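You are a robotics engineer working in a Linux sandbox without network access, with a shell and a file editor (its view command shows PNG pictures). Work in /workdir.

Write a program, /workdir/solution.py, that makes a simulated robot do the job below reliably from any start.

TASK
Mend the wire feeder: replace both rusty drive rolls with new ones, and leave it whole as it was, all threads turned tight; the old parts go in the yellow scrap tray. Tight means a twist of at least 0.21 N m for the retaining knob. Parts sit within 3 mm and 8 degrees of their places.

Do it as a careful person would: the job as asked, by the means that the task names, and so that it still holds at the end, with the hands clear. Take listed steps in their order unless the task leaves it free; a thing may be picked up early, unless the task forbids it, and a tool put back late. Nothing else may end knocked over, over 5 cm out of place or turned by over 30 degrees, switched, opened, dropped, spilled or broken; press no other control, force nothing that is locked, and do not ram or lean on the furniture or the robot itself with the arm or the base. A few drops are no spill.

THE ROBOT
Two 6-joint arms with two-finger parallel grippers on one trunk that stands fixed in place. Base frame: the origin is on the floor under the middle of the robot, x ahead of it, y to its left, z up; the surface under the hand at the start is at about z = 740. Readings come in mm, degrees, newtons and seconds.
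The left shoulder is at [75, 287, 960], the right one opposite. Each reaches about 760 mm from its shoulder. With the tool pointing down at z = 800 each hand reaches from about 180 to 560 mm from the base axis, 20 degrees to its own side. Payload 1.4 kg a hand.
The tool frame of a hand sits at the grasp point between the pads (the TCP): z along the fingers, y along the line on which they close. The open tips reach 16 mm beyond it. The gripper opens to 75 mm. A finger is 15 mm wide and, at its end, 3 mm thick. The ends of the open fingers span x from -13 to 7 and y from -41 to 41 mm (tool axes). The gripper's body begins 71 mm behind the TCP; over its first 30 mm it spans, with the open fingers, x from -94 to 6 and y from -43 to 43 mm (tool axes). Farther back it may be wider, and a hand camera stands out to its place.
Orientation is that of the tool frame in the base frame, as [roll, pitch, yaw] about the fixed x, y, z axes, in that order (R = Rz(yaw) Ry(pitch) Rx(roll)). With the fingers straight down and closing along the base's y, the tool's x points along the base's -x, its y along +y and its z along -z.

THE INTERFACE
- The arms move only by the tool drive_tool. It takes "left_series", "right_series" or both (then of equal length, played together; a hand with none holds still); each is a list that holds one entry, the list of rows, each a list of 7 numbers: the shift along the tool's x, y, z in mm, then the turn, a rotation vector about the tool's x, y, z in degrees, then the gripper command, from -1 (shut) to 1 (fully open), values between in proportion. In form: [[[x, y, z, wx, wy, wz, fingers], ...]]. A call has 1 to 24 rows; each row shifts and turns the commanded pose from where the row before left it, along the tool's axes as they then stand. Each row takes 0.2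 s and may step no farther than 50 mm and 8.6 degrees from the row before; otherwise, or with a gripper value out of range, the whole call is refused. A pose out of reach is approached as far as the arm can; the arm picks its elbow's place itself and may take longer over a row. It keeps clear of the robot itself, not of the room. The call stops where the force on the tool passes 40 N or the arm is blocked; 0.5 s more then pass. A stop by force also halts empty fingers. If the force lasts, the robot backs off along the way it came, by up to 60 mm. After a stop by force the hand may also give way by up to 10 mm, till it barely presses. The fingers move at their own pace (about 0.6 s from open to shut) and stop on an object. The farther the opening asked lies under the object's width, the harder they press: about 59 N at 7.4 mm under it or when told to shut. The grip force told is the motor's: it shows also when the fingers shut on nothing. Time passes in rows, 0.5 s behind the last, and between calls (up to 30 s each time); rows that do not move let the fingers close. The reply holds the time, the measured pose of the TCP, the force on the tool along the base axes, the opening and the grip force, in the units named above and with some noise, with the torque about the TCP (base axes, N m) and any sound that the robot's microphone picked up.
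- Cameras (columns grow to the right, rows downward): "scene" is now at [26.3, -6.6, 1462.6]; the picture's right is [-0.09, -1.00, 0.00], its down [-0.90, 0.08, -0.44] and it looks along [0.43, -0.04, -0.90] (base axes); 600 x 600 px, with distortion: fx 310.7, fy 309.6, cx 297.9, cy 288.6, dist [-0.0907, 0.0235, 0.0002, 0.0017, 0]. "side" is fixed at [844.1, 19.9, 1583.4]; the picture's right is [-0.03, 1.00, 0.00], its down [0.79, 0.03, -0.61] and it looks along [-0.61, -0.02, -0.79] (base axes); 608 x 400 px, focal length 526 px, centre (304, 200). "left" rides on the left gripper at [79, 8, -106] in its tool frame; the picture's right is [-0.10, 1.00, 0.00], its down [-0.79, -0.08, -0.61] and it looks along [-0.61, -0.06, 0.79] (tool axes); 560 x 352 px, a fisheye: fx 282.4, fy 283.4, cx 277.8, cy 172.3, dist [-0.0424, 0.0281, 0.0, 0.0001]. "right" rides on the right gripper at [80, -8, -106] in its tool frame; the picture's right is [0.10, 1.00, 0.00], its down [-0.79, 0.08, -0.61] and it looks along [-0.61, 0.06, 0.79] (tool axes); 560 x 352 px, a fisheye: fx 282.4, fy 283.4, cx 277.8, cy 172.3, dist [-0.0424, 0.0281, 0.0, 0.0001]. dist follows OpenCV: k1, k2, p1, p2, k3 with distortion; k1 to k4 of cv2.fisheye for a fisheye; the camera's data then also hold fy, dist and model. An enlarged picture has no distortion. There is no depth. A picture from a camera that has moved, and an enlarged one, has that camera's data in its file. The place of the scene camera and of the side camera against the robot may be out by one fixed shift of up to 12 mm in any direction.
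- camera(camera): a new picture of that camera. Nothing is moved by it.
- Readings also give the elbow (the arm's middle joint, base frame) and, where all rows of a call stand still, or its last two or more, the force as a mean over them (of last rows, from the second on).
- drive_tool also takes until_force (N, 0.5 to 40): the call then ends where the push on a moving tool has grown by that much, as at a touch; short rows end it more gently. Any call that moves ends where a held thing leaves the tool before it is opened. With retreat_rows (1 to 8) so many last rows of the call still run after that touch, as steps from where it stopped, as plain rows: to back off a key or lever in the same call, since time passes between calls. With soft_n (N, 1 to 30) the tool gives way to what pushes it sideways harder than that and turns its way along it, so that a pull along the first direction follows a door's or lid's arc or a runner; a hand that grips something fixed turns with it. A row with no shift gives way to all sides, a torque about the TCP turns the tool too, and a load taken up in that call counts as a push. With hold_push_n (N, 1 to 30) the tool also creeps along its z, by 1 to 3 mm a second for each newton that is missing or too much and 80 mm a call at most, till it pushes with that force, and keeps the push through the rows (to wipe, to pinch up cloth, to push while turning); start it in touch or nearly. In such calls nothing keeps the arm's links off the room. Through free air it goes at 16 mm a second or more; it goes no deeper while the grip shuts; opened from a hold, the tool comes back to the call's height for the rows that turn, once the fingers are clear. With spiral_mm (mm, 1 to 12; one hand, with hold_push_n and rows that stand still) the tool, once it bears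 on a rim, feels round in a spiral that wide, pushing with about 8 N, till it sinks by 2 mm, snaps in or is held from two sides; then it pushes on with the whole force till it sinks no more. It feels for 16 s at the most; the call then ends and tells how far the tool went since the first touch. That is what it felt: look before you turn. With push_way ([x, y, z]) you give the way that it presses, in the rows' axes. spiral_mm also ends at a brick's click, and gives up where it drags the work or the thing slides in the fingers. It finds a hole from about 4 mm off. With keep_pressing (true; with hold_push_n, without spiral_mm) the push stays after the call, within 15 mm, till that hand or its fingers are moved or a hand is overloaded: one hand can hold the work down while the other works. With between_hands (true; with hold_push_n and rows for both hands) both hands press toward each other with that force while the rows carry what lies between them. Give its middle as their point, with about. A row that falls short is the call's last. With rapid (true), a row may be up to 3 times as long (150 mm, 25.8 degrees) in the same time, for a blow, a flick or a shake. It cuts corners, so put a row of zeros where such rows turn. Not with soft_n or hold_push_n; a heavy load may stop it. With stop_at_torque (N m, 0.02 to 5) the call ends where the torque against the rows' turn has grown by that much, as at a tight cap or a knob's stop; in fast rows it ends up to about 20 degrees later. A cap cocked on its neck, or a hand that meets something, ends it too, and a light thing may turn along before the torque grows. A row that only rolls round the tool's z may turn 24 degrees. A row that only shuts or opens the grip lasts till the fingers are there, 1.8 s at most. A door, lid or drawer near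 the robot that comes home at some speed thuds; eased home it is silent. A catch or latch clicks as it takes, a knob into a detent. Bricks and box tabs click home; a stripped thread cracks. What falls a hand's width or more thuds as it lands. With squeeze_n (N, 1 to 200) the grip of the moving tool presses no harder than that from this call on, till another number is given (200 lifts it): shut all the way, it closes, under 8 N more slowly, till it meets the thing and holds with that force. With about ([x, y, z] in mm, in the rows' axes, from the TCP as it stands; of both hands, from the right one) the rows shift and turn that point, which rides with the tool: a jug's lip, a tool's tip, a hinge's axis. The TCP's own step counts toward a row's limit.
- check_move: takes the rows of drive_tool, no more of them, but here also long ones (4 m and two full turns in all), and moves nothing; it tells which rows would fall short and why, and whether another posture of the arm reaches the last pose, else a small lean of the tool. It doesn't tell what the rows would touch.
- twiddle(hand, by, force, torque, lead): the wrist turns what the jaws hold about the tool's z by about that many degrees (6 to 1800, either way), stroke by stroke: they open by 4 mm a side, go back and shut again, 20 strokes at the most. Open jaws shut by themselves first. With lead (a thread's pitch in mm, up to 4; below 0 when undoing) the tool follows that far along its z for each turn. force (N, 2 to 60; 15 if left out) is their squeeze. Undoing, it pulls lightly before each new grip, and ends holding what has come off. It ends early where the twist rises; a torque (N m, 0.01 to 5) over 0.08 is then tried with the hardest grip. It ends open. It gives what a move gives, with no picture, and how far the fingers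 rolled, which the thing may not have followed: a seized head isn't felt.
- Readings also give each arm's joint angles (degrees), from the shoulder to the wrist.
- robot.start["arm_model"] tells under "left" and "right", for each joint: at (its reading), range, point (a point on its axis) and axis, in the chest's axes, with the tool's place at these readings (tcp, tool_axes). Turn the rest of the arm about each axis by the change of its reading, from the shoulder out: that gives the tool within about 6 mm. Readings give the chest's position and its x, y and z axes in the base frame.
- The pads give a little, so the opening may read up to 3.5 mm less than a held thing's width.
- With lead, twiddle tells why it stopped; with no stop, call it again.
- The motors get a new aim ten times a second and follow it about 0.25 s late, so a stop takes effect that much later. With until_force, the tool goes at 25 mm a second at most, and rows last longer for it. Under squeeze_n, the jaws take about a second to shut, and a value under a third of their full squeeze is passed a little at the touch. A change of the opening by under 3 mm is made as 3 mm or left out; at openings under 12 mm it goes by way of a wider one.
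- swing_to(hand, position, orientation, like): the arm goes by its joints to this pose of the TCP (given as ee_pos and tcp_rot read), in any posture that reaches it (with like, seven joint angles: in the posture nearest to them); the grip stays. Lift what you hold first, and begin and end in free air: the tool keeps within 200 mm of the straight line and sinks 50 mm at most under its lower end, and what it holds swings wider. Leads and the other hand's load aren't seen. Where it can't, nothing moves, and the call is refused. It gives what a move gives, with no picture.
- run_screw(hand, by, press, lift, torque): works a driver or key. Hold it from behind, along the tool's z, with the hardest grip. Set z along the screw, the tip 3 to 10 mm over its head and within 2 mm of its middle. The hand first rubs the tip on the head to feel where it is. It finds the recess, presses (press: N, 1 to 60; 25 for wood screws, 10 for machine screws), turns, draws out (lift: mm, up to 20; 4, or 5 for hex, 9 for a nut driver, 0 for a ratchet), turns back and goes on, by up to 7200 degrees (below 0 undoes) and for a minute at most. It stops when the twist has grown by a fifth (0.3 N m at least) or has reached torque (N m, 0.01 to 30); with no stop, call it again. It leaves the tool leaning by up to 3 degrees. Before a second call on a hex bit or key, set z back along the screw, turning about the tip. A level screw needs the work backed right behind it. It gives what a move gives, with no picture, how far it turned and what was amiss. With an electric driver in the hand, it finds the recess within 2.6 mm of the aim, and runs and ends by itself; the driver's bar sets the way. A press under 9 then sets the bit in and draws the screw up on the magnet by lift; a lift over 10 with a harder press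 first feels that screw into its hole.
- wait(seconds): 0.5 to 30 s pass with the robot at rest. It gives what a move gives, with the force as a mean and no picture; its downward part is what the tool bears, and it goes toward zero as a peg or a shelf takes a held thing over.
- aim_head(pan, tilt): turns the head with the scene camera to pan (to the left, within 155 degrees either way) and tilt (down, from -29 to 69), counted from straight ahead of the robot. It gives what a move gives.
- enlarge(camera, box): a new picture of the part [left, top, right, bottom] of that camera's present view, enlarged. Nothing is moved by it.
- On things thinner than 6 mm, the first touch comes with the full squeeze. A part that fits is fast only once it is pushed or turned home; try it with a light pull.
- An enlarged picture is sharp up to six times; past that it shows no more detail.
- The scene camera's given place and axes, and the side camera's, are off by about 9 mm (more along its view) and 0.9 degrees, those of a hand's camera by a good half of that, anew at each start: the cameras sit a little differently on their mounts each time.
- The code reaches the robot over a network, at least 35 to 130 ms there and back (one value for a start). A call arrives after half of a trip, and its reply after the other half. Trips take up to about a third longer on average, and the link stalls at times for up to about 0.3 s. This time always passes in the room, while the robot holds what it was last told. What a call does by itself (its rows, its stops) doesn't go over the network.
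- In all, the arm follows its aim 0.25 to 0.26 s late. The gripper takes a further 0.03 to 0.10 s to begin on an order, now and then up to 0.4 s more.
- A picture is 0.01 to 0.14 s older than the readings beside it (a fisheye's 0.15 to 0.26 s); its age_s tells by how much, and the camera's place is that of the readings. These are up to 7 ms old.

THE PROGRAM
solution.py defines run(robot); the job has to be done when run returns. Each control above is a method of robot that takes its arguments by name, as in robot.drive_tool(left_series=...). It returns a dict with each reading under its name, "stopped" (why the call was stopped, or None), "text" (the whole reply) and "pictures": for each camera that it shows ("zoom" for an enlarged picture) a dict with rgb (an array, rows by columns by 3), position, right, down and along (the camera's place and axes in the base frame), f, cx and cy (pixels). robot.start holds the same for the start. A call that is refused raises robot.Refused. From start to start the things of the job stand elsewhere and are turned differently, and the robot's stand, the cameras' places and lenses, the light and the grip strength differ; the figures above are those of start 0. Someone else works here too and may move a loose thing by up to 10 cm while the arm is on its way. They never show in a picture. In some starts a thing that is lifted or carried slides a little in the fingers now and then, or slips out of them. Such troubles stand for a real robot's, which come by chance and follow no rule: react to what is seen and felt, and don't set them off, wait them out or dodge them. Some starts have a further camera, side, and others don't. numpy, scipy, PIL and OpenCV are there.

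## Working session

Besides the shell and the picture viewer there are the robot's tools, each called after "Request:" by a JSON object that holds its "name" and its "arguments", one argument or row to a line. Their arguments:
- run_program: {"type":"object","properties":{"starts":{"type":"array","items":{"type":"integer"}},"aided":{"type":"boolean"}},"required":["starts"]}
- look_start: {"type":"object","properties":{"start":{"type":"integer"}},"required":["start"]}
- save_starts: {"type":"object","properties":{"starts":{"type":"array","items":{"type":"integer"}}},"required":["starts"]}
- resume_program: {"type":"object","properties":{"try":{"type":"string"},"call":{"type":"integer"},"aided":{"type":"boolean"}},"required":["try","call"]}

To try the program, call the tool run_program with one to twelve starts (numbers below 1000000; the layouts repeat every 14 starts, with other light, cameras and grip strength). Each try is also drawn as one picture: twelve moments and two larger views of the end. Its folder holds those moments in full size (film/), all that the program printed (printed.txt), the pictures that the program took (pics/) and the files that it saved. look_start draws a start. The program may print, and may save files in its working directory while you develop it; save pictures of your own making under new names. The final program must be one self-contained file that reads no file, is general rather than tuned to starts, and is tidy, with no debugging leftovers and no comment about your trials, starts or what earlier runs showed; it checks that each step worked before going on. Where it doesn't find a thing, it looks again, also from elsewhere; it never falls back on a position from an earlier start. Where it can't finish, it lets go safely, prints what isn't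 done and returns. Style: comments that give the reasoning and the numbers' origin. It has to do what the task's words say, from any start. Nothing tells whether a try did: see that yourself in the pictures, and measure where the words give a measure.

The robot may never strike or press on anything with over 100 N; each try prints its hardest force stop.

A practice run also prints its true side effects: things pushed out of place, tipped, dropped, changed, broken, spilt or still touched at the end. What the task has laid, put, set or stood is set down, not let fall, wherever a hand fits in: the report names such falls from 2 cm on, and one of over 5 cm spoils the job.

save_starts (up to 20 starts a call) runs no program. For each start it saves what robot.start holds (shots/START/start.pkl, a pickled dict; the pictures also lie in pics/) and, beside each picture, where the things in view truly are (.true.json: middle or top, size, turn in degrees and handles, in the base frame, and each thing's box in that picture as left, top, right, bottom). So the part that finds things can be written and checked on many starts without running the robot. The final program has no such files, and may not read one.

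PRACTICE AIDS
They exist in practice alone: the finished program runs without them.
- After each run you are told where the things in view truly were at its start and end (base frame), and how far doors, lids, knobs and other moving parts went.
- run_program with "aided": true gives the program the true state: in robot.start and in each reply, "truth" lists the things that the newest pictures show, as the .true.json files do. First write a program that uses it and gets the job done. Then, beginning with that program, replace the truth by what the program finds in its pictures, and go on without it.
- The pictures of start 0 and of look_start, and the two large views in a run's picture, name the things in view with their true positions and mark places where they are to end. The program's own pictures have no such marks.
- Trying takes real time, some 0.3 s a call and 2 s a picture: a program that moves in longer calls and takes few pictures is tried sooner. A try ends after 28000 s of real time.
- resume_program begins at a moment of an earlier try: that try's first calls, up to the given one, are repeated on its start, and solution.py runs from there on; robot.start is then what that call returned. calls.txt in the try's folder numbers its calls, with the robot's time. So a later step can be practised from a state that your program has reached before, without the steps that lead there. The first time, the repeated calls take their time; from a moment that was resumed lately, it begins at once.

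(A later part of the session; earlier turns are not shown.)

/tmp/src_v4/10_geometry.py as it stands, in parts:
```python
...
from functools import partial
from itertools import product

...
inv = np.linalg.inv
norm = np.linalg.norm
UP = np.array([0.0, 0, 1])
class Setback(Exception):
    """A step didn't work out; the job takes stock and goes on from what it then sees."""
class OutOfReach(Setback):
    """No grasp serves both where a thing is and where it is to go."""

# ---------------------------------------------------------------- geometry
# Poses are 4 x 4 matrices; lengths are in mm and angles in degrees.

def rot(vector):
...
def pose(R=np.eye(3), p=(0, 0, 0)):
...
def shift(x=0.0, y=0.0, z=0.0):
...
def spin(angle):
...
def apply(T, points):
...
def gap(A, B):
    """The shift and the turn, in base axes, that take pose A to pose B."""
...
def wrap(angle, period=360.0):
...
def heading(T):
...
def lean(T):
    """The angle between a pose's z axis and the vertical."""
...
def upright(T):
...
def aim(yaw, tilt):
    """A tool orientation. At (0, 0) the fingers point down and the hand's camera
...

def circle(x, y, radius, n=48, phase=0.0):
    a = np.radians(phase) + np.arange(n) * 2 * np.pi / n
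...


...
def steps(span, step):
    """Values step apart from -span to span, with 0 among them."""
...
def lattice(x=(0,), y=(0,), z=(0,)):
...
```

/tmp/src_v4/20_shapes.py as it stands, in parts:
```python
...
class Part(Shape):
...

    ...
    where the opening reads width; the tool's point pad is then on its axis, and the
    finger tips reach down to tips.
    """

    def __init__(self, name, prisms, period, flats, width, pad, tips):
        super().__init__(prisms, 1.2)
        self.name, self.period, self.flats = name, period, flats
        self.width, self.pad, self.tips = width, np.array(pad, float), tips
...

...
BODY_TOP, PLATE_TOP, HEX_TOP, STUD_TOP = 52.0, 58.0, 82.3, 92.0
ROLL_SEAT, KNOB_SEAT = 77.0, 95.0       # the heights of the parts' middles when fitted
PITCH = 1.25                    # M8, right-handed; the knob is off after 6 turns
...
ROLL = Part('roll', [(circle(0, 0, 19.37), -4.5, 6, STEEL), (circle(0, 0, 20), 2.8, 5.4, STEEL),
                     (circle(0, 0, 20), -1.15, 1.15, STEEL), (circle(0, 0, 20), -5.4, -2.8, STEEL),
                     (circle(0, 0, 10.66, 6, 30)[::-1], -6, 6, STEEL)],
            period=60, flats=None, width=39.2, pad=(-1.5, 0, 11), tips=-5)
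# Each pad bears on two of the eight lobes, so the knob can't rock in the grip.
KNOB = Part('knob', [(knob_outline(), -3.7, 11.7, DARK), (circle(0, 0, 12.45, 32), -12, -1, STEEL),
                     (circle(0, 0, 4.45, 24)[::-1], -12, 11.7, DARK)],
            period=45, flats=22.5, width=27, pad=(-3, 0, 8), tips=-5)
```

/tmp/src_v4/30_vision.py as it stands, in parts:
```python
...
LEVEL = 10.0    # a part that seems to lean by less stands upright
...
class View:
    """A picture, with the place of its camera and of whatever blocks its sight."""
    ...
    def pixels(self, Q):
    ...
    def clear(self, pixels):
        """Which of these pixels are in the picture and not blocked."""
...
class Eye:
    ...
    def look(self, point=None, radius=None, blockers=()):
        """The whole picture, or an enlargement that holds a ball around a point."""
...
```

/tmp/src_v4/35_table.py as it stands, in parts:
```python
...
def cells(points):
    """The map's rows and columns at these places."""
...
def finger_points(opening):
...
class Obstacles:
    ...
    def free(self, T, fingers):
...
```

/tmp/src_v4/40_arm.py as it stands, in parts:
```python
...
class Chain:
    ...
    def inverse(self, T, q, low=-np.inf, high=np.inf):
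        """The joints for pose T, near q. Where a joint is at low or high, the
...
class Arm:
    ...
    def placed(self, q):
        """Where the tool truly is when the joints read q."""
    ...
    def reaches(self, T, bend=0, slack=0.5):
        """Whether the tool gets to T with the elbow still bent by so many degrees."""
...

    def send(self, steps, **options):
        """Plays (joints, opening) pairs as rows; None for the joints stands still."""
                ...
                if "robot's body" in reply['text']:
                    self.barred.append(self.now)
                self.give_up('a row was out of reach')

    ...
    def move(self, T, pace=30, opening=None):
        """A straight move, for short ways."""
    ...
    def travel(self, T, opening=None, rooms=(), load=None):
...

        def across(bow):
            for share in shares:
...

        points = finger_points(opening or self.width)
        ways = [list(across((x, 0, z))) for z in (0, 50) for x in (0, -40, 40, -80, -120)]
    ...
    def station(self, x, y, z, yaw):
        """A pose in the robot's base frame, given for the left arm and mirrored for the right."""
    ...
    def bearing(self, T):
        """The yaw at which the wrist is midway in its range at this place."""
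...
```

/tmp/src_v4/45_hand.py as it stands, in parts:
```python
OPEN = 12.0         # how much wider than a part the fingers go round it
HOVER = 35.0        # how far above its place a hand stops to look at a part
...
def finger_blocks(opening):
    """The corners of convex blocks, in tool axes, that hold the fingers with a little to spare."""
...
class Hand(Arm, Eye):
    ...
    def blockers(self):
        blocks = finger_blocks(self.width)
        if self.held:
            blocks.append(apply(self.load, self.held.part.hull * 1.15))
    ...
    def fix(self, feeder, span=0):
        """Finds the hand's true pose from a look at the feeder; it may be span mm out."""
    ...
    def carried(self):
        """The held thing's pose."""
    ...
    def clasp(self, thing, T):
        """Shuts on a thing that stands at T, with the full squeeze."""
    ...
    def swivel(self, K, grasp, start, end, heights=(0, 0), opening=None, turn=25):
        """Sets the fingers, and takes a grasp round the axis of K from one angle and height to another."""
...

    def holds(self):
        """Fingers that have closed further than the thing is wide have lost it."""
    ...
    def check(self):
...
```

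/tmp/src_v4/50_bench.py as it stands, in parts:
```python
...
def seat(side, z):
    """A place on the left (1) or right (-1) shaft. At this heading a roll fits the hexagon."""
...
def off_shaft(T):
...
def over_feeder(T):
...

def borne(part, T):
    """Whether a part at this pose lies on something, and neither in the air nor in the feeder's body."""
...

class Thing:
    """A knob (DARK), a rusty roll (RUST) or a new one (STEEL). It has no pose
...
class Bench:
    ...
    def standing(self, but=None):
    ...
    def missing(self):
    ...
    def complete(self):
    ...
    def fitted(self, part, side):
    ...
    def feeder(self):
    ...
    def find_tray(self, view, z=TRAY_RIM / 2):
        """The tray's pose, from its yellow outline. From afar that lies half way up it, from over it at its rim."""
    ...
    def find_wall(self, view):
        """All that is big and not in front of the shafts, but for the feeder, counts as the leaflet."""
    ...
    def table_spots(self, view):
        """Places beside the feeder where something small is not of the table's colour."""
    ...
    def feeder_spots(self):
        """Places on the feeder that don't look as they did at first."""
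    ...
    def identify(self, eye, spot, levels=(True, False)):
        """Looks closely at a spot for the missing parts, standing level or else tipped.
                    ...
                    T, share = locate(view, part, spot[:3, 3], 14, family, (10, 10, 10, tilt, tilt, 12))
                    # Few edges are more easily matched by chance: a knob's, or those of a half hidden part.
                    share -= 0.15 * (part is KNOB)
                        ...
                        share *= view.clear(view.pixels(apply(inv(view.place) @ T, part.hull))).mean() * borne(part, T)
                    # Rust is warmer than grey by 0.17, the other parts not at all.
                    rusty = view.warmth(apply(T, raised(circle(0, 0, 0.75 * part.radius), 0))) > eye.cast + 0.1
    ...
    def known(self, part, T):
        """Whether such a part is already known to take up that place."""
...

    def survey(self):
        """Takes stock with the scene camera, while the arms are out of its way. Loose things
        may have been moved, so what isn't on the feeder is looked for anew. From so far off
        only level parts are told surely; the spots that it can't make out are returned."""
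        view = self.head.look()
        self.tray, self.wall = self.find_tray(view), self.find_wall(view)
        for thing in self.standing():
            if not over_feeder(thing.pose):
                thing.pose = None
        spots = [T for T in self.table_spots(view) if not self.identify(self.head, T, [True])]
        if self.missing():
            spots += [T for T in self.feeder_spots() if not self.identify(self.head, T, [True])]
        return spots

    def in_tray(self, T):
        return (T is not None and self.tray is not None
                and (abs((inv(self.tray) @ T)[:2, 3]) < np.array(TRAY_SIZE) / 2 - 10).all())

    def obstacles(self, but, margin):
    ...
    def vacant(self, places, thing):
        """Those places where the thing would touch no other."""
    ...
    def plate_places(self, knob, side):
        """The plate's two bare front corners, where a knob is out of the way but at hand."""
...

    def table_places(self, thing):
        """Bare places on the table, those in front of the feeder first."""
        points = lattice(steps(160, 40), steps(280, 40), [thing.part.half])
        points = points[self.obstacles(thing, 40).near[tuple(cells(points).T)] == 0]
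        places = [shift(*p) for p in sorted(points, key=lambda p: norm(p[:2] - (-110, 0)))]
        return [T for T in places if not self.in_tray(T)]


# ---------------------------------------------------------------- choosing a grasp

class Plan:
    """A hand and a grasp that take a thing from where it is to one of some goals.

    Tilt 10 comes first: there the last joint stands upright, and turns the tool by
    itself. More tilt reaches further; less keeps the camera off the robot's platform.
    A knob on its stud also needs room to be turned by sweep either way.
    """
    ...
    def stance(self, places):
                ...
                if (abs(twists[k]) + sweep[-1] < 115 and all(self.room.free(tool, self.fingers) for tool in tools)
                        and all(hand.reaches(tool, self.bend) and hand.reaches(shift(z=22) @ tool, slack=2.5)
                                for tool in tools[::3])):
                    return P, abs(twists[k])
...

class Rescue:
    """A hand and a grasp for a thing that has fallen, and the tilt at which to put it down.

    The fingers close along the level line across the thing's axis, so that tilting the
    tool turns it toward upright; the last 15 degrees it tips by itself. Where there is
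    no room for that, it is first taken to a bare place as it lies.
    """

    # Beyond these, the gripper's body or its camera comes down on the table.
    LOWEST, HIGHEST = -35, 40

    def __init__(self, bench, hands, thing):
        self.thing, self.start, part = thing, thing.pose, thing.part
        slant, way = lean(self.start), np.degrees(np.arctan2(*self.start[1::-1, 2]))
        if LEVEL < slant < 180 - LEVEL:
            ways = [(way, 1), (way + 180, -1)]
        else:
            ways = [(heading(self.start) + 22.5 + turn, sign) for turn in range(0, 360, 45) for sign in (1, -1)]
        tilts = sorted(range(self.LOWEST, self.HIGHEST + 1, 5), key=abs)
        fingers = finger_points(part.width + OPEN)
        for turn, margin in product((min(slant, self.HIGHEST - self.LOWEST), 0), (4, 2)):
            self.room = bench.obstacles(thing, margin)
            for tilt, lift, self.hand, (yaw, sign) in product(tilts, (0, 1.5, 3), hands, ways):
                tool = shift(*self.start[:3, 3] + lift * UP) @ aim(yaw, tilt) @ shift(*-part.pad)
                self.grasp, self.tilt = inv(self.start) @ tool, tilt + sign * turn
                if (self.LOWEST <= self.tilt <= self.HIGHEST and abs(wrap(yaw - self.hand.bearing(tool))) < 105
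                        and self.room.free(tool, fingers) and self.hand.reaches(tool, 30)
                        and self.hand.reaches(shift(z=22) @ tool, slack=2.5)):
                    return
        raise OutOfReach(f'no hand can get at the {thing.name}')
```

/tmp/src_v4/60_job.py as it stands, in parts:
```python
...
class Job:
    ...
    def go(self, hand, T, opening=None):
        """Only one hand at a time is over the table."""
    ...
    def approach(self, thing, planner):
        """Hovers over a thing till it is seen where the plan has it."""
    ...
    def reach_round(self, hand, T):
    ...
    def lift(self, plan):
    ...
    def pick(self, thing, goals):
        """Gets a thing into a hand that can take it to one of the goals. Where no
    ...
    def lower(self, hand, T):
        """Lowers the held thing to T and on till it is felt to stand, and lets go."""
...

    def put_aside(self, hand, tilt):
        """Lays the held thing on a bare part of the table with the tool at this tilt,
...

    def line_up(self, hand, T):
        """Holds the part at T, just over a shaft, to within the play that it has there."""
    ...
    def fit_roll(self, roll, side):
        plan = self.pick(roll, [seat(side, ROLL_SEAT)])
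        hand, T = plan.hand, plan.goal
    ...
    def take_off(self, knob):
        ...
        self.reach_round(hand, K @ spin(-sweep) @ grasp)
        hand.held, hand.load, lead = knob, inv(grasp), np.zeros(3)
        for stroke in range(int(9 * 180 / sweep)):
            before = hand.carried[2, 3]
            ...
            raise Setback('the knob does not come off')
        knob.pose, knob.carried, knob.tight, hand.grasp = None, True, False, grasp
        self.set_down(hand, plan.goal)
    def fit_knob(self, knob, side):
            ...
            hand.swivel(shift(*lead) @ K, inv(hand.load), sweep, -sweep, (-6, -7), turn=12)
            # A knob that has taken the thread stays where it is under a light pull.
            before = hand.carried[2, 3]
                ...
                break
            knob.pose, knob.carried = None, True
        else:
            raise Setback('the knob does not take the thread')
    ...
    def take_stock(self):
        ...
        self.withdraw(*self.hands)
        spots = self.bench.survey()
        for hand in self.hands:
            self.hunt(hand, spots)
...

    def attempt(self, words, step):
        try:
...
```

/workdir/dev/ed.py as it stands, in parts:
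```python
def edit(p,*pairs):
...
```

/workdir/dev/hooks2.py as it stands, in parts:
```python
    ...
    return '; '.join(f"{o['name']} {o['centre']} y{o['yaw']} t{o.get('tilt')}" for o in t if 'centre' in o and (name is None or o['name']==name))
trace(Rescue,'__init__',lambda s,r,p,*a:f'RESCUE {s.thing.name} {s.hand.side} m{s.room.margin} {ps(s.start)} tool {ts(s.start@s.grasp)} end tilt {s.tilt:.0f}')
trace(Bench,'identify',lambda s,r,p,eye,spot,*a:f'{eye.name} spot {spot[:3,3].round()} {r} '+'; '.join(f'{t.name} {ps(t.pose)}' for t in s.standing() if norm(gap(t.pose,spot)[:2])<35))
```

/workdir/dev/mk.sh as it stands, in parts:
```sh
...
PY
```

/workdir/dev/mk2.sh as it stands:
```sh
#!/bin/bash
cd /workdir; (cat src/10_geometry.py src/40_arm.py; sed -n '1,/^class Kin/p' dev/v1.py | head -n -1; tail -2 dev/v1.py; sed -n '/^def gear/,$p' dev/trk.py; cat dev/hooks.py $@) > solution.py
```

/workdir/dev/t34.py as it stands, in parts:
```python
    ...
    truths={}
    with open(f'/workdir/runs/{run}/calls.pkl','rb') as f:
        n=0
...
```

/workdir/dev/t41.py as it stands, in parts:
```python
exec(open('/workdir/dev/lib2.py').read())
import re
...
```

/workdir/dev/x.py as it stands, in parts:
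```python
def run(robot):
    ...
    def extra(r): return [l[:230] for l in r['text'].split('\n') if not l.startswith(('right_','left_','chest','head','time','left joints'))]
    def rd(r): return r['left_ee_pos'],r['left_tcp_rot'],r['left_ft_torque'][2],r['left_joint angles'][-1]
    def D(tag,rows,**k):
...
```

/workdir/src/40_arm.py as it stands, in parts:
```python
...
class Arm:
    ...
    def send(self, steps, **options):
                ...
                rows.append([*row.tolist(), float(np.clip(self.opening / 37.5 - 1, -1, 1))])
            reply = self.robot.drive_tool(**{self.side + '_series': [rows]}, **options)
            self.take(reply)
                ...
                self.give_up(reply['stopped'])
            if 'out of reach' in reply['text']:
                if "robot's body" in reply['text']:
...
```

```bash
cd /workdir && cat > dev/t42.py <<'EOF'
exec(open('/workdir/dev/lib2.py').read())
import re
for run in sys.argv[1:]:
    with open(f'/workdir/runs/{run}/calls.pkl','rb') as f:
        i=0
        while True:
            try: n,kw,r=pickle.load(f)
            except EOFError: break
            if 'out of reach' in r.get('text','') and n=='drive_tool':
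                side=list(kw)[0].split('_')[0]
                t=r['text']; j=t.index('out of reach')
                print(run,i,side,len(kw[side+'_series'][0]),r[side+'_ee_pos'],r[side+'_tcp_rot'],r[side+'_joint angles'],'|',t[max(0,j-80):j+200].replace('\n',' '))
            i+=1
EOF
python3 dev/t42.py 031_start120 031_start121 | cut -c1-520
```

```text
031_start120 464 left 19 [217.4, -72.8, 847.4] [-174.9, 40.0, 106.1] [63.2, 15.2, 0.0, 126.3, -0.2, 78.1, -8.4] | 15.2, 0.0, 126.3, -0.2, 78.1, -8.4] left_elbow: [99.7, 220.0, 1215.0] left hand out of reach, approached as far as the arm can: row 14 (row 14: the arm would meet the robot's body; short by 7.0 mm and 0.0 degrees) right_ee_pos: [199.6, -552.7, 960.0] right_tcp_rot: [178.7, -1.1, 
031_start120 537 left 18 [218.6, -71.7, 844.7] [-174.7, 39.8, 105.7] [62.7, 15.7, 0.0, 126.3, -0.3, 77.4, -9.1] | 5.7, 0.0, 126.3, -0.3, 77.4, -9.1] left_elbow: [102.2, 218.9, 1214.0] left hand out of reach, approached as far as the arm can: row 13 (row 13: the arm would meet the robot's body; short by 4.0 mm and 0.0 degrees) right_ee_pos: [199.8, -552.7, 959.9] right_tcp_rot: [178.7, -1.1, 
031_start121 177 right 24 [216.3, -348.3, 871.2] [178.3, -0.1, 168.0] [-17.5, -8.4, 0.0, 138.0, 50.6, 88.3, -5.5] | 4, 0.0, 138.0, 50.6, 88.3, -5.5] right_elbow: [42.1, -294.0, 1221.0] right hand out of reach, approached as far as the arm can: row 17 (row 17: the arm would meet the robot's body; short by 18.0 mm and 7.0 degrees) right joints allow a turn about the tool's z of: [0.0, -120.0] ch
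031_start121 183 right 24 [215.3, -349.1, 870.6] [178.5, 0.0, 167.8] [-17.6, -8.6, 0.0, 138.2, 50.5, 88.5, -5.5] | 6, 0.0, 138.2, 50.5, 88.5, -5.5] right_elbow: [42.0, -294.0, 1221.2] right hand out of reach, approached as far as the arm can: row 17 (row 17: the arm would meet the robot's body; short by 17.0 mm and 6.0 degrees) right joints allow a turn about the tool's z of: [0.0, -120.0] ch
031_start121 189 right 24 [215.6, -345.8, 870.6] [178.5, -0.2, 169.0] [-16.5, -8.6, 0.0, 138.3, 50.6, 88.5, -5.5] | 6, 0.0, 138.3, 50.6, 88.5, -5.5] right_elbow: [40.9, -294.0, 1220.9] right hand out of reach, approached as far as the arm can: row 17 (row 17: the arm would meet the robot's body; short by 16.0 mm and 6.0 degrees) right joints allow a turn about the tool's z of: [0.0, -120.0] ch
031_start121 278 right 24 [216.9, -345.0, 871.4] [178.1, -0.3, 169.2] [-16.4, -8.2, 0.0, 137.9, 50.9, 88.2, -5.6] | 2, 0.0, 137.9, 50.9, 88.2, -5.6] right_elbow: [43.0, -294.8, 1221.0] right hand out of reach, approached as far as the arm can: row 17 (row 17: the arm would meet the robot's body; short by 14.0 mm and 5.0 degrees) right joints allow a turn about the tool's z of: [0.0, -120.0] ch
031_start121 284 right 24 [217.6, -343.7, 870.0] [178.3, -0.4, 169.7] [-15.7, -8.0, 0.0, 138.0, 50.6, 88.4, -5.5] | 0, 0.0, 138.0, 50.6, 88.4, -5.5] right_elbow: [44.0, -295.1, 1220.9] right hand out of reach, approached as far as the arm can: row 17 (row 17: the arm would meet the robot's body; short by 13.0 mm and 5.0 degrees) right joints allow a turn about the tool's z of: [0.0, -120.0] ch
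031_start121 290 right 24 [215.0, -349.3, 870.1] [178.5, -0.4, 167.8] [-17.7, -8.2, 0.0, 138.1, 50.6, 88.5, -5.5] | 2, 0.0, 138.1, 50.6, 88.5, -5.5] right_elbow: [43.1, -295.1, 1221.1] right hand out of reach, approached as far as the arm can: row 17 (row 17: the arm would meet the robot's body; short by 18.0 mm and 7.0 degrees) right joints allow a turn about the tool's z of: [0.0, -120.0] ch
```

```bash
cd /workdir && cat > dev/t43.py <<'EOF'
exec(open('/workdir/dev/lib2.py').read())
ims=[]
for run,calls in (('031_start119',(178,313,392,463)),('031_start120',(368,190)),('031_start121',(257,94))):
    S=searches(run)
    for c in calls:
        s=max((s for s in S if s[0]==c),key=lambda s:s[4][1]); ims.append(cv2.resize(shot(s),(400,400)))
cv2.imwrite('/tmp/m.png',np.vstack([np.hstack(ims[:4]),np.hstack(ims[4:])]))
EOF
python3 dev/t43.py
```

```text
bash:  7781 Killed                     python3 dev/t43.py
```

```bash
cd /workdir && cat >> dev/lib2.py <<'EOF'
def lazy(run,want=lambda n,name,r:True):
    with open(f'/workdir/runs/{run}/searches.pkl','rb') as f:
        while True:
            try: n,lens,place,b,name,a,r=pickle.load(f)
            except (EOFError,pickle.UnpicklingError): break
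            if not want(n,name,r): continue
            lens['rgb']=cv2.imdecode(np.frombuffer(lens['rgb'],np.uint8),1); v=View(lens,place); v.blocked=np.unpackbits(b)[:v.blocked.size].reshape(v.blocked.shape)
            yield (n,v,globals()[name.upper()],a,r)
EOF
cat > dev/t43.py <<'EOF'
exec(open('/workdir/dev/lib2.py').read())
ims=[]
for run,calls in (('031_start119',(178,313,392,463)),('031_start120',(368,190)),('031_start121',(257,94))):
    for c in calls:
        s=max(lazy(run,lambda n,name,r:n==c),key=lambda s:s[4][1]); ims.append(cv2.resize(shot(s),(400,400)))
cv2.imwrite('/tmp/m.png',np.vstack([np.hstack(ims[:4]),np.hstack(ims[4:])]))
EOF
python3 dev/t43.py; du -sh runs; df -h /workdir | tail -1
```

```text
22G	runs
/dev/vda        252G   24G   58G  30% /
```

View /tmp/m.png

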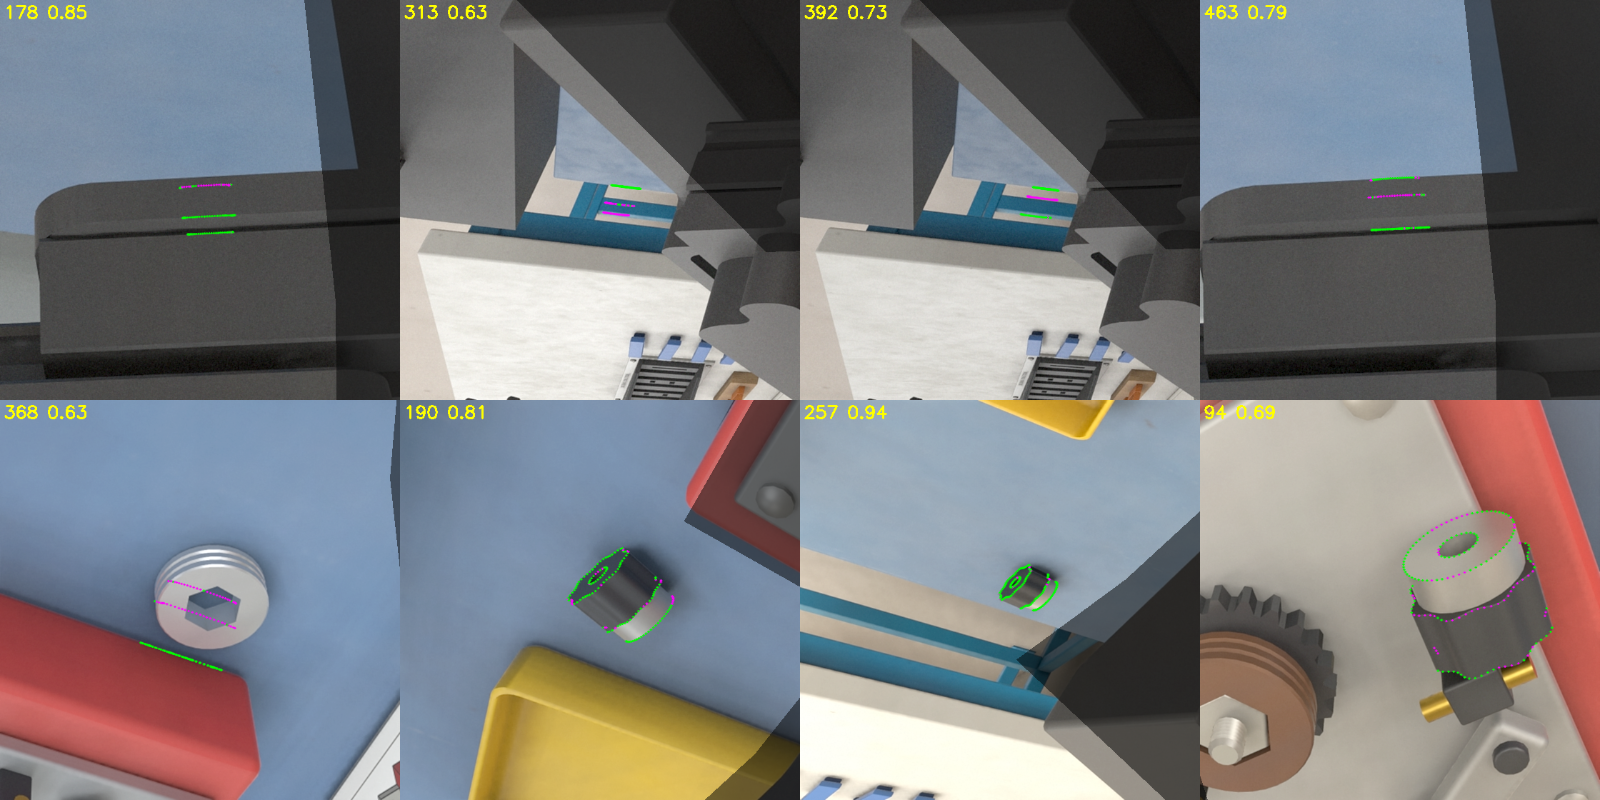

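```bash
cd /workdir && cat > /tmp/x1.py <<'EOF'
def exp(s):
    knob=s.bench.fitted(KNOB,-1); side=-1
    places = s.bench.plate_places(knob, side)
    plan = s.approach(knob, partial(Plan, s.bench, s.hands, knob, places))
    hand, grasp, sweep = plan.hand, plan.grasp, plan.sweep
    K = seat(side, plan.start[2, 3]) @ spin(heading(plan.start))
    s.reach_round(hand, K @ grasp)
    hand.clasp(knob,K)
    def rep(t): hand.look(); print(t,ps(hand.carried),hand.force,hand.torque[2],hand.width,truth('retaining knob')[-45:])
    rep('held')
    for z in (6,12,18):
        hand.move(shift(z=z)@K@grasp,4); rep(f'pull {z}')
        if hand.carried[2,3]>K[2,3]+4: break
    else:
        for a in (5,10,15,20,30):
            hand.move(shift(z=12)@K@spin(a)@grasp,4); rep(f'pull turn {a}')
            if hand.carried[2,3]>K[2,3]+4 or abs(hand.torque[2])>.4: break
    raise SystemExit
RESUME=('031_start124',353,exp)
EOF
dev/mk.sh dev/hooks2.py dev/main.py /tmp/x1.py
```

```text
1993 lines
```

Request:
{"name": "resume_program", "arguments": {
  "try": "031_start124",
  "call": 353,
  "aided": true
}}

```text
start 124: the program ran to its end; ended at 567 s after 9 calls; force stops 0; side effects: feeder knob1 is still touched; picture: runs/032_start124/film.png
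truly, at the start (base frame, mm): drive roll middle [363.0, 211.0, 746.0], turned 42.0 degrees; drive roll middle [492.0, 155.0, 746.0], turned -58.0 degrees; retaining knob middle [445.0, 34.0, 835.0], turned -90.0 degrees; retaining knob middle [445.0, -34.0, 835.0], turned -90.0 degrees; rusty drive roll middle [445.0, 34.0, 817.0], turned -90.0 degrees; rusty drive roll middle [445.0, -34.0, 817.0], turned -90.0 degrees; feeder scrap top [424.0, -306.0, 744.0], turned -65.0 degrees; yellow scrap tray middle [424.0, -306.0, 755.0], turned -65.0 degrees
truly, at the end (base frame, mm): drive roll middle [445.0, 34.0, 817.0], turned 30.0 degrees; drive roll middle [445.0, -34.0, 817.0], turned -150.0 degrees; retaining knob middle [445.0, 34.0, 835.0], turned -64.0 degrees; retaining knob middle [446.0, -33.0, 849.0], turned -89.0 degrees; rusty drive roll middle [441.0, -333.0, 750.0], turned -96.0 degrees; rusty drive roll middle [414.0, -279.0, 750.0], turned -96.0 degrees; feeder scrap top [424.0, -306.0, 744.0], turned -65.0 degrees; yellow scrap tray middle [424.0, -306.0, 755.0], turned -65.0 degrees; wire feeder leaflet middle [735.0, 61.0, 873.0], turned -110.0 degrees
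held [  0.6 -35.2 102.4] h0.4 l0.3 [-1.7 -2.1  1.6] -0.01 26.4 etaining knob [445.0, -34.0, 842.0] y-89.0 t0
pull 6 [  0.9 -33.5 109.7] h0.6 l0.3 [-1.3 -0.3  0.6] 0.0 26.4 etaining knob [446.0, -33.0, 849.0] y-89.0 t0
```

```bash
cd /workdir && awk '/\[327\] picking up/{f=1} f' runs/031_start122/log.txt | head -16 | cut -c1-250;  awk '/\[160\] picking up/{f=1} f' runs/031_start121/log.txt | head -12 | cut -c1-250; awk '/\[171\] picking up/{f=1} f' runs/031_start122/log.txt | head -22 | cut -c1-250
```

```text
===== [327] picking up a fallen rusty roll
[327 695s]  __init__ RESCUE rusty roll left m4 [ -37.9 -192.4   19.8] h-139.6 l89.6 tool [ -43.4 -186.3   27.2] yaw-48 t40 end tilt -35
[328 706s] l travel [ -44.9 -185.8   61.1] yaw-48 t40 miss[ 1. -0.  1. -0.  0.  0.] w51.0
[329 706s] l find roll near [ -38. -192.   20.] -> [ -35.5 -197.9   23.7] h-135.6 l90.4 s70
[330 708s] l move miss[ 1.8 -3.3  3.3] [ -43.  -188.5   47.8] yaw-47 t40 lag[ 2.4 -4.2  0.3 -0.8 -0.4  0.3] F[-0.9  0.5  0.6] Tz-0.03 w51.0
[331 708s] l settle True [ 0.4 -0.3  0.2  0.  -0.3  0. ]
[332 710s] l move miss[ -4.9   7.6 -12.6] [ -36.3 -199.4   43.7] yaw-47 t43 lag[ -6.8  10.9 -19.6   3.    1.5  -0. ] F[0.1 1.3 3.8] Tz-0.03 w51.0
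[340 716s] l settle False [ -6.2   8.  -12.    2.3   1.6   0.1] (8 calls)
[341 717s] l grip [ -39.4 -194.4   34.2] yaw-47 t42 lag[ -4.7   7.2 -11.    1.8   1.2  -0.3] F[ 0.6 -0.8 -0.1] Tz0.04 w31.0 held [ -40.3 -191.9   14.9] h-143.7 l88.6
!!!!! SETBACK Setback('the rusty roll is not in the left hand') ['<lambda>', 'rescue', 'rescue', 'lift', 'clasp', 'check']
TRUTH drive roll [450.0, 338.0, 746.0] y-140.0 t0; drive roll [279.0, 345.0, 746.0] y-131.0 t0; retaining knob [277.0, -20.0, 752.0] y120.0 t0; retaining knob [362.0, 34.0, 810.0] y-136.0 t0; rusty drive roll [344.0, -92.0, 760.0] y133.0 t90; rusty d
===== [341] taking stock
[343 719s] l grip [ -39.5 -194.1   34.2] yaw-47 t42 lag[ 0.2 -0.3  0.   0.   0.   0. ] F[ 0.5  0.  -0.2] Tz0.0 w51.0 held [ -40.4 -191.6   14.9] h-143.3 l88.7
[344 721s] l move miss[ 0.8 -0.5  2.3] [ -40.2 -193.9   66.9] yaw-48 t42 lag[ 2.5 -3.1  9.3 -0.8 -0.6  0.1] F[-0.2  0.  -1.1] Tz0.0 w51.0
[346 728s] l travel [-194.5  433.9  219. ] yaw50 t0 miss[ 1. -0.  1. -0. -0. -0.] w51.0 (2 calls)
[347 728s]  find_tray [ -52. -306.    0.] h-81.0 l0.0 against [ -54. -300.    0.] h-78.0 l0.0
===== [160] picking up a fallen knob
[160 342s]  __init__ RESCUE knob right m4 [-123.3    5.4   15. ] h-4.5 l90.4 tool [-124.    -2.    19.2] yaw84 t40 end tilt -35
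[161 367s] l travel [-136.4  425.8  219.2] yaw50 t0 miss[ 1.  1.  1.  0. -0.  0.] w75.0
[163 376s] r travel [-125.5   -3.    53.1] yaw84 t40 miss[ 2.  1.  1.  0. -0.  0.] w38.9 (2 calls)
[164 376s] r find knob near [-123.    5.   15.] -> [-123.5    4.6   12.9] h-3.7 l90.9 s79
[165 378s] r move miss[0.8 2.2 1.1] [-125.1   -5.    36. ] yaw84 t40 lag[-0.2 -1.5 -4.8 -0.4  0.4 -0.1] F[-0.3  1.1  0.5] Tz0.0 w38.9
[166 378s] r settle True [ 0.4  0.7  0.4  0.2  0.  -0.3]
[167 380s] r move miss[1.3 1.3 0.5] [-125.6   -4.1   16.6] yaw84 t40 lag[-0.5 -2.4 -5.3 -0.4  0.4 -0.1] F[-0.2  0.1 -0.6] Tz-0.01 w38.9
[168 381s] r settle True [ 0.7  0.9  0.7  0.2 -0.2  0.1]
[169 382s] r grip [-124.2   -2.    17.6] yaw84 t41 lag[ 1.1 -0.3 -2.7 -0.  -0.   0.2] F[-0.4 -0.4  0. ] Tz-0.03 w26.3 held [-122.8    6.4   14.1] h-3.2 l91.1
[170 385s] r move miss[0.9 2.6 2.1] [-125.2   -5.4   49.9] yaw84 t40 lag[ 2.6  5.7  8.1  1.3 -0.8  0.2] F[-0.5 -0.9 -1.6] Tz-0.01 w26.3 held [-123.7    2.9   46.4] h-4.6 l90.5
!!!!! SETBACK Setback('there is no place to lay the knob') ['<lambda>', 'rescue', 'rescue', 'put_aside']
===== [171] picking up a fallen knob
[171 369s]  __init__ RESCUE knob right m4 [-121.4    6.5   15. ] h3.6 l90.3 tool [-121.    -0.9   19.2] yaw93 t40 end tilt -35
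[172 394s] l travel [-195.2  433.5  219.3] yaw50 t1 miss[ 1.  0.  1. -0. -1. -0.] w75.0
[174 402s] r travel [-122.5   -1.6   53.2] yaw93 t40 miss[ 2.  1.  1.  0. -0. -0.] w39.0 (2 calls)
[175 402s] r find knob near [-121.    7.   15.] -> [-124.1    4.6   13.4] h4.8 l90.8 s80
[176 404s] r move miss[1.  1.1 1.8] [-124.7   -4.    35.7] yaw93 t40 lag[-1.4 -1.9 -4.2 -0.2  0.7  0.1] F[0.1 0.2 0.2] Tz0.02 w39.0
[176 404s] r settle True [ 1.   1.1  1.8  0.4 -0.   0.2]
[177 405s] r move miss[0.3 0.8 0.9] [-124.1   -3.7   16.6] yaw93 t40 lag[-1.5 -2.3 -4.8 -0.4  0.4  0.2] F[ 0.4 -0.5 -0.3] Tz-0.02 w39.0
[177 405s] r settle True [ 0.3  0.8  0.9  0.1 -0.   0. ]
[178 406s] r grip [-124.4   -3.6   16.5] yaw93 t40 lag[-1.1 -2.4 -4.7 -0.4  0.4  0.2] F[-0.5  0.2 -0.3] Tz0.01 w26.4 held [-124.5    4.7   13.3] h4.8 l90.8
[179 409s] r move miss[1.  1.7 3. ] [-124.8   -4.6   49.5] yaw93 t40 lag[ 2.9  4.4  9.5  1.1 -0.6  0. ] F[ 0.1 -0.5 -0.9] Tz0.01 w26.4 held [-124.9    3.6   46.2] h4.1 l90.5
[180 413s] r travel [-121.8 -118.3   58. ] yaw97 t35 miss[ 1. -1.  1. -0. -0.  0.] w26.4
[181 414s] r move miss[1.9 0.5 1.2] [-122.4 -119.5   30.9] yaw97 t35 lag[ 2.7 -0.4 -2.5 -0.3 -0.4  0.4] F[-0.4 -0.6  0.2] Tz0.0 w26.4 held [-122.  -120.5   22.1] h-59.1 l15.3
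[182 416s] r move miss[ 1.2 -0.3 -2.3] [-121.6 -118.7   21.3] yaw97 t35 lag[ 2.4 -0.5 -5.7 -0.1 -0.5  0.4] F[-1.4 -1.6  1.5] Tz-0.05 w26.4 held [-121.2 -119.8   12.5] h-59.2 l15.2
[183 417s] r move miss[ 0.6  2.3 -7.9] [-121.1 -121.2   21. ] yaw98 t36 lag[  0.2  -1.1 -12.2  -0.1  -0.    0.1] F[0.7 1.  3.9] Tz-0.04 w26.4 held [-120.7 -122.4   12.2] h-58.8 l14.6
[185 419s] r grip [-121.1 -121.2   21.6] yaw98 t36 lag[ 0.  -0.  -0.6  0.1  0.1  0. ] F[-0.1 -0.6 -0.2] Tz-0.01 w39.4 held [-120.7 -122.4   12.8] h-58.8 l14.5
[186 421s] r move miss[0.3 1.2 2.6] [-121.5 -122.5   53.4] yaw98 t36 lag[ 0.1  0.8  6.3  0.6 -0.2 -0. ] F[ 1.3  1.4 -0.6] Tz-0.01 w39.4
[188 429s] r travel [-199.9 -648.2  218.4] yaw-50 t0 miss[0. 2. 2. 0. 0. 0.] w39.4 (2 calls)
[189 429s]  find_tray [ -54. -298.    0.] h-78.0 l0.0 against [ -54. -298.    0.] h-78.0 l0.0
[190 429s]  identify scene spot [ 52. 236.  10.] True new roll [ 52.5 235.9   6. ] h10.8 l0.0 s67 s40 s31
[191 429s]  identify scene spot [-122.  246.   10.] True new roll [-117.2  243.9    6. ] h18.4 l0.0 s65 s35 s33
[192 429s]  identify scene spot [-116. -120.   10.] True knob [-116.7 -120.3   11.7] h-15.1 l0.0 s79 s52
```

```bash
cd /workdir && cat > /tmp/e2.py <<'EOF'
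import sys; sys.path.insert(0,'/workdir/dev')
from ed import edit, between
# ---- arm: keep off the own shoulder, bar the aim too
edit('src/40_arm.py',
(between('src/40_arm.py','        def across(bow):','        points = finger_points(opening or'),
'''        shoulder = apply(self.base, self.chain.points[0])[:2]
        nearest = min(200, *(norm(P[:2, 3] - shoulder) for P in (A, B)))

        def across(bow):
            for share in shares:
                place = shift(*(A[:3, 3] + share * step + np.sin(np.pi * share) * np.array(bow)))
                # Within some 170 mm of the shoulder, the hand's camera would meet the arm's foot.
                out = place[:2, 3] - shoulder
                place[:2, 3] = shoulder + out * max(1, nearest / norm(out))
                # The wrist goes evenly from one posture to the other, so it stays in its range.
                P = self.placed(self.q + share * turn)
                yield place @ spin(self.bearing(place) - self.bearing(P)) @ pose(P[:3, :3])

'''),
("self.barred.append(self.now)","self.barred += [self.now, self.placed(self.chain.inverse(self.command, self.q))]"))
# ---- hand
edit('src/45_hand.py',
('''        blocks = finger_blocks(self.width)
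''','''        blocks = finger_blocks(self.width) + [lattice((-94, 6), (-55, 55), (-57, -100))]    # and the gripper's body
'''),
('''    def holds(self):''','''    def lifts(self):
        """Whether the held thing follows a light pull: aiming 14 mm up pulls with about 6 N."""
        before = self.carried[2, 3]
        self.move(shift(z=14) @ self.now, 5)
        self.check()
        return self.carried[2, 3] > before + 6

    def holds(self):'''))
# ---- parts
edit('src/20_shapes.py',
('''    finger tips reach down to tips.
''','''    finger tips reach down to tips. Let go with a lean of up to rights, it tips upright.
'''),
("period, flats, width, pad, tips):","period, flats, width, pad, tips, rights):"),
("self.name, self.period, self.flats = name, period, flats","self.name, self.period, self.flats, self.rights = name, period, flats, rights"),
("pad=(-1.5, 0, 11), tips=-5)","pad=(-1.5, 0, 11), tips=-5, rights=60)"),
("pad=(-3, 0, 8), tips=-5)","pad=(-3, 0, 8), tips=-5, rights=35)"))
# ---- bench
edit('src/50_bench.py',
(between('src/50_bench.py','def borne(part, T):','class Thing:'),
'''def credible(view, part, T):
    """How far a match of a tipped part counts, from 0 to 1. It has to lie on something,
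    be in sight, and show a face: seen edge on, its rims fit any straight edge."""
    lowest = apply(T, part.hull)[:, 2].min()
    borne = lowest > BODY_TOP - 6 if over_feeder(T) else abs(lowest) < 14
    T = inv(view.place) @ T
    facing = abs(T[:3, 2] @ T[:3, 3]) > 0.2 * norm(T[:3, 3])
    return borne * facing * view.clear(view.pixels(apply(T, part.hull))).mean()


'''),
(between('src/50_bench.py','                    # Few edges are more easily','                    # Rust is warmer'),
'''                    # A knob's few edges are more easily matched by chance.
                    share = (share - 0.15 * (part is KNOB)) * (1 if level else credible(view, part, T))
'''),
(between('src/50_bench.py','    def survey(self):','    def in_tray('),
'''    def survey(self):
        """Takes stock with the scene camera, while the arms are out of its way. Loose things
        may have been moved, so what isn't on the feeder is looked for anew. From so far off
        only level parts are told surely; the spots that it can't make out are returned,
        those last that a shaft or a known part may account for."""
        view, former = self.head.look(), []
        self.tray, self.wall = self.find_tray(view), self.find_wall(view)
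        for thing in self.standing():
            if not over_feeder(thing.pose):
                former.append(thing.pose)
                thing.pose = None
        spots = [T for T in self.table_spots(view) if not self.identify(self.head, T, [True])]
        if self.missing():
            spots += [T for T in former + self.feeder_spots() if not self.identify(self.head, T, [True])]
        return sorted(spots, key=lambda T: off_shaft(T) < 25 or self.known(ROLL, T) or self.known(KNOB, T))

'''),
(between('src/50_bench.py','    def table_places(self, thing):','\n\n# ------'),
'''    def table_places(self, thing):
        """Bare places on the table, those in front of the feeder first."""
        points = lattice(steps(160, 40), steps(360, 40), [thing.part.half])
        points = points[self.obstacles(thing, 40).near[tuple(cells(points).T)] == 0]
        places = [shift(*p) for p in sorted(points, key=lambda p: norm(p[:2] - (-110, 0)))]
        return [T for T in places if not self.in_tray(T)]

    def rests(self, hand, thing, load, tilt):
        """The tool's poses at this tilt at which a hand can lay a thing, held as load, on the table."""
        room, fingers = self.obstacles(thing, 8), finger_points(thing.part.width + OPEN)
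        for place, turn in product(self.table_places(thing), (0, -45, 45, -90, 90)):
            tool = shift(*place[:2, 3]) @ aim(hand.bearing(place) + turn, tilt) @ shift(*-load[:3, 3])
            tool[2, 3] -= apply(tool, np.vstack([fingers, apply(load, thing.part.hull)]))[:, 2].min()
            if room.free(tool, fingers) and hand.works_at(tool):
                yield tool
'''),
(between('src/50_bench.py','class Rescue:',None),
'''class Rescue:
    """A hand and a grasp for a thing that has fallen, and the tool's pose at which to put it down.

    The fingers close along the level line across the thing's axis, so that tilting the
    tool turns it toward upright; the rest of the way it tips by itself. Where there is
    no room for that, it is first taken, as it lies, to a place where there is.
    """

    # Beyond these tilts, the gripper's body or its camera comes down on the table.
    LOWEST, HIGHEST = -35, 40

    def __init__(self, bench, hands, thing):
        self.bench, self.hands, self.thing, self.start = bench, hands, thing, thing.pose
        self.rooms = [bench.obstacles(thing, margin) for margin in (4, 2)]
        self.ends = {}
        detours = ((hand, grasp, end) for hand, grasp, _ in islice(self.moves(self.start, 0), 4)
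                   for end in islice(bench.rests(hand, thing, inv(grasp), tilt_of(self.start @ grasp)), 0, 90, 3)
                   if any(self.rightings(end @ inv(grasp))))
        for self.hand, self.grasp, self.end in chain(self.rightings(self.start), detours):
            return
        raise OutOfReach(f'no hand can get at the {thing.name}')

    def rightings(self, T):
        """The moves that right the thing, with 15 degrees to spare if that can be. A knob
        on its head is turned on to its side, which takes 60 degrees."""
        least = min(lean(T) - self.thing.part.rights, 60)
        for turn in sorted({max(least + spare, 0) for spare in (15, 7, 0)}, reverse=True):
            yield from self.moves(T, turn)

    def moves(self, T, turn):
        """Each hand, grasp and end with which the thing can be taken from T and
        turned by so much, those with the least tilts first."""
        part, way = self.thing.part, np.degrees(np.arctan2(*T[1::-1, 2]))
        if LEVEL < lean(T) < 180 - LEVEL:
            ways = [(way, 1), (way + 180, -1)]
        else:
            ways = [(heading(T) + 22.5 + yaw, sign) for yaw in range(0, 360, 45) for sign in (1, -1)]
        tilts = [(yaw, tilt, round(tilt + sign * turn)) for yaw, sign in ways
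                 for tilt in range(self.LOWEST, self.HIGHEST + 1, 5)]
        tilts = sorted((row for row in tilts if self.LOWEST <= row[2] <= self.HIGHEST), key=lambda r: abs(r[1] + r[2]))
        fingers = finger_points(part.width + OPEN)
        for room, (yaw, tilt, end), hand in product(self.rooms, tilts, self.hands):
            tools = [shift(*T[:3, 3] + lift * UP) @ aim(yaw, tilt) @ shift(*-part.pad) for lift in (0, 1.5, 3)]
            tool = next((tool for tool in tools if room.free(tool, fingers)), None)
            if tool is not None and abs(wrap(yaw - hand.bearing(tool))) < 105 and hand.works_at(tool, 30):
                # Whether there is a place to put it down hardly depends on the grasp, and takes long to tell.
                if self.ends.get((hand, end), True):
                    rest = next(self.bench.rests(hand, self.thing, inv(tool) @ T, end), None)
                    self.ends[hand, end] = rest is not None
                    if rest is not None:
                        yield hand, inv(T) @ tool, rest
'''),
('''                        and all(hand.reaches(tool, self.bend) and hand.reaches(shift(z=22) @ tool, slack=2.5)
                                for tool in tools[::3])):''','''                        and all(hand.works_at(tool, self.bend) for tool in tools[::3])):'''))
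edit('src/40_arm.py',('''    def send(self, steps, **options):''','''    def works_at(self, T, bend=35):
        """Whether the tool gets to T, and can also rise from it."""
        return self.reaches(T, bend) and self.reaches(shift(z=22) @ T, slack=2.5)

    def send(self, steps, **options):'''))
edit('src/10_geometry.py',('from itertools import product','from itertools import chain, islice, product'),
('''def circle(''','''def tilt_of(T):
    return np.degrees(np.arcsin(-T[2, 0]))


def circle('''))
# ---- job
edit('src/60_job.py',
(between('src/60_job.py','    def put_aside(self, hand, tilt):','    def line_up('),
'''    def put_aside(self, hand, tool):
        """Lays the held thing on the table, with the tool at this pose, and sees how it comes to rest."""
        self.go(hand, shift(z=HOVER) @ tool)
        hand.check()
        self.lower(hand, tool @ hand.load)
        self.take_stock()

    def rescue(self, thing):
        """Sets a fallen thing upright on the table, or brings it a move nearer to that."""
        plan = self.approach(thing, partial(Rescue, self.bench, self.hands, thing))
        self.lift(plan)
        self.put_aside(plan.hand, plan.end)

'''),
("plan = self.pick(roll, [seat(side, ROLL_SEAT)])","plan = self.pick(roll, self.bench.vacant([seat(side, ROLL_SEAT)], roll))"),
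(between('src/60_job.py','''        hand.held, hand.load, lead = knob, inv(grasp), np.zeros(3)
        for stroke in range(int(9''','''        knob.pose, knob.carried, knob.tight, hand.grasp'''),
'''        hand.clasp(knob, K @ spin(-sweep))
        # A knob that only lies on the end of its thread jams there if it is turned, so it is pulled first.
        off, hand.load, lead = hand.lifts(), inv(grasp), np.zeros(3)
        for stroke in count():
            if off:
                break
            if stroke * sweep > 9 * 180:
                raise Setback('the knob does not come off')
            if stroke:
                K = shift(z=PITCH * sweep / 180) @ K
                hand.swivel(shift(*lead) @ K, grasp, sweep, -sweep, (2, 0), KNOB.width + OPEN)
                lead += 0.6 * gap(hand.carried, K)[:3]
            before = hand.carried[2, 3]
            hand.swivel(K, grasp, -sweep, sweep, (2, 12), KNOB.width - 8)
            hand.check()
            off = hand.carried[2, 3] > before + 3 and hand.lifts()
'''),
(between('src/60_job.py','''            # A knob that has taken the thread stays''','''            knob.pose, knob.carried = None, True
        else:'''),
'''            if not hand.lifts():
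                break
'''),
(between('src/60_job.py','        spots = self.bench.survey()\n','    def attempt('),
'''        self.hunt(self.bench.survey())

    def hunt(self, spots):
        """Has the hands look for what is missing: at these spots, then where the robot's shoulders
        and the feeder hide the table from its head, then at the spots from another side."""
        def visit(turns):
            for spot in spots:
                any(self.peek(hand, shift(*spot[:3, 3] + 75 * UP) @ aim(hand.bearing(spot) + turn, 10), spot)
                    for turn in turns for hand in self.hands[::1 if spot[1, 3] > 0 else -1])

        visit((0, 30, -30))
        for hand in self.hands:
            for T in (hand.station(300, 330, 960, -60), hand.station(300, 260, 960, 20),
                      spin(hand.bearing(np.eye(4))) @ shift(0, 0, 200) @ aim(0, 10)):
                self.peek(hand, T)
        visit((60, -60))

    def peek(self, hand, T, spot=None):
        """Has a free hand look from T, at a spot or at all that is near. Returns whether it did."""
        bench = self.bench
        if bench.complete() or hand.held or not hand.reaches(T, 35):
            return False
        if not bench.obstacles(None, 10).free(T, finger_points(75)):
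            return False
        self.go(hand, T, 75)
        if over_feeder(T):
            hand.fix(bench.feeder())
        if spot is None:
            view = hand.look()
            if bench.tray is None:
                bench.tray = bench.find_tray(view)
        for place in bench.table_spots(view) if spot is None else [spot]:
            if norm(gap(T, place)[:2]) < 350:
                bench.identify(hand, place)
        return True

    def unload(self, but=None):
        """Lays what the hands still carry on the table."""
        for hand in self.hands:
            if hand.held and hand.held is not but:
                tool = next(self.bench.rests(hand, hand.held, hand.load, 10), None)
                if tool is None:
                    raise Setback(f'there is no place to lay the {hand.held.name}')
                self.put_aside(hand, tool)

'''))
edit('src/10_geometry.py',('import chain, islice','import chain, count, islice'))
edit('dev/hooks2.py',("m{s.room.margin} {ps(s.start)} tool {ts(s.start@s.grasp)} end tilt {s.tilt:.0f}'","{ps(s.start)} tool {ts(s.start@s.grasp)} tilt {tilt_of(s.start@s.grasp):.0f} end {ts(s.end)} tilt {tilt_of(s.end):.0f} lean {lean(s.end@inv(s.grasp)):.0f}'"))
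EOF
python3 /tmp/e2.py && dev/mk.sh dev/hooks2.py dev/main.py && grep -n "\bchain\b" src/40_arm.py | head
```

```text
2033 lines
79:        self.chain = Chain(robot.start, side)
94:        self.q = self.chain.inverse(self.reading, value('joint angles')[Chain.JOINTS])
101:        return shift(*self.errors[6:]) @ self.base @ self.chain.forward(q + self.errors[:6])[0]
114:        J = self.chain.forward(self.q + self.errors[:6])[1]
123:        chain, offsets = self.chain, self.errors[:6]
125:        q = chain.seed(T) if near is None else near
127:        return chain.inverse(T, q + offsets, chain.low + offsets + 2, chain.high + offsets - 2) - offsets
131:        if (norm(T[:3, 3] - apply(self.base, self.chain.points[1])) > 700
135:        return q[2] + self.errors[2] > self.chain.straight + bend and abs(gap(self.placed(q), T)).max() < slack
150:                    D = inv(self.command) @ self.chain.forward(q)[0]
```

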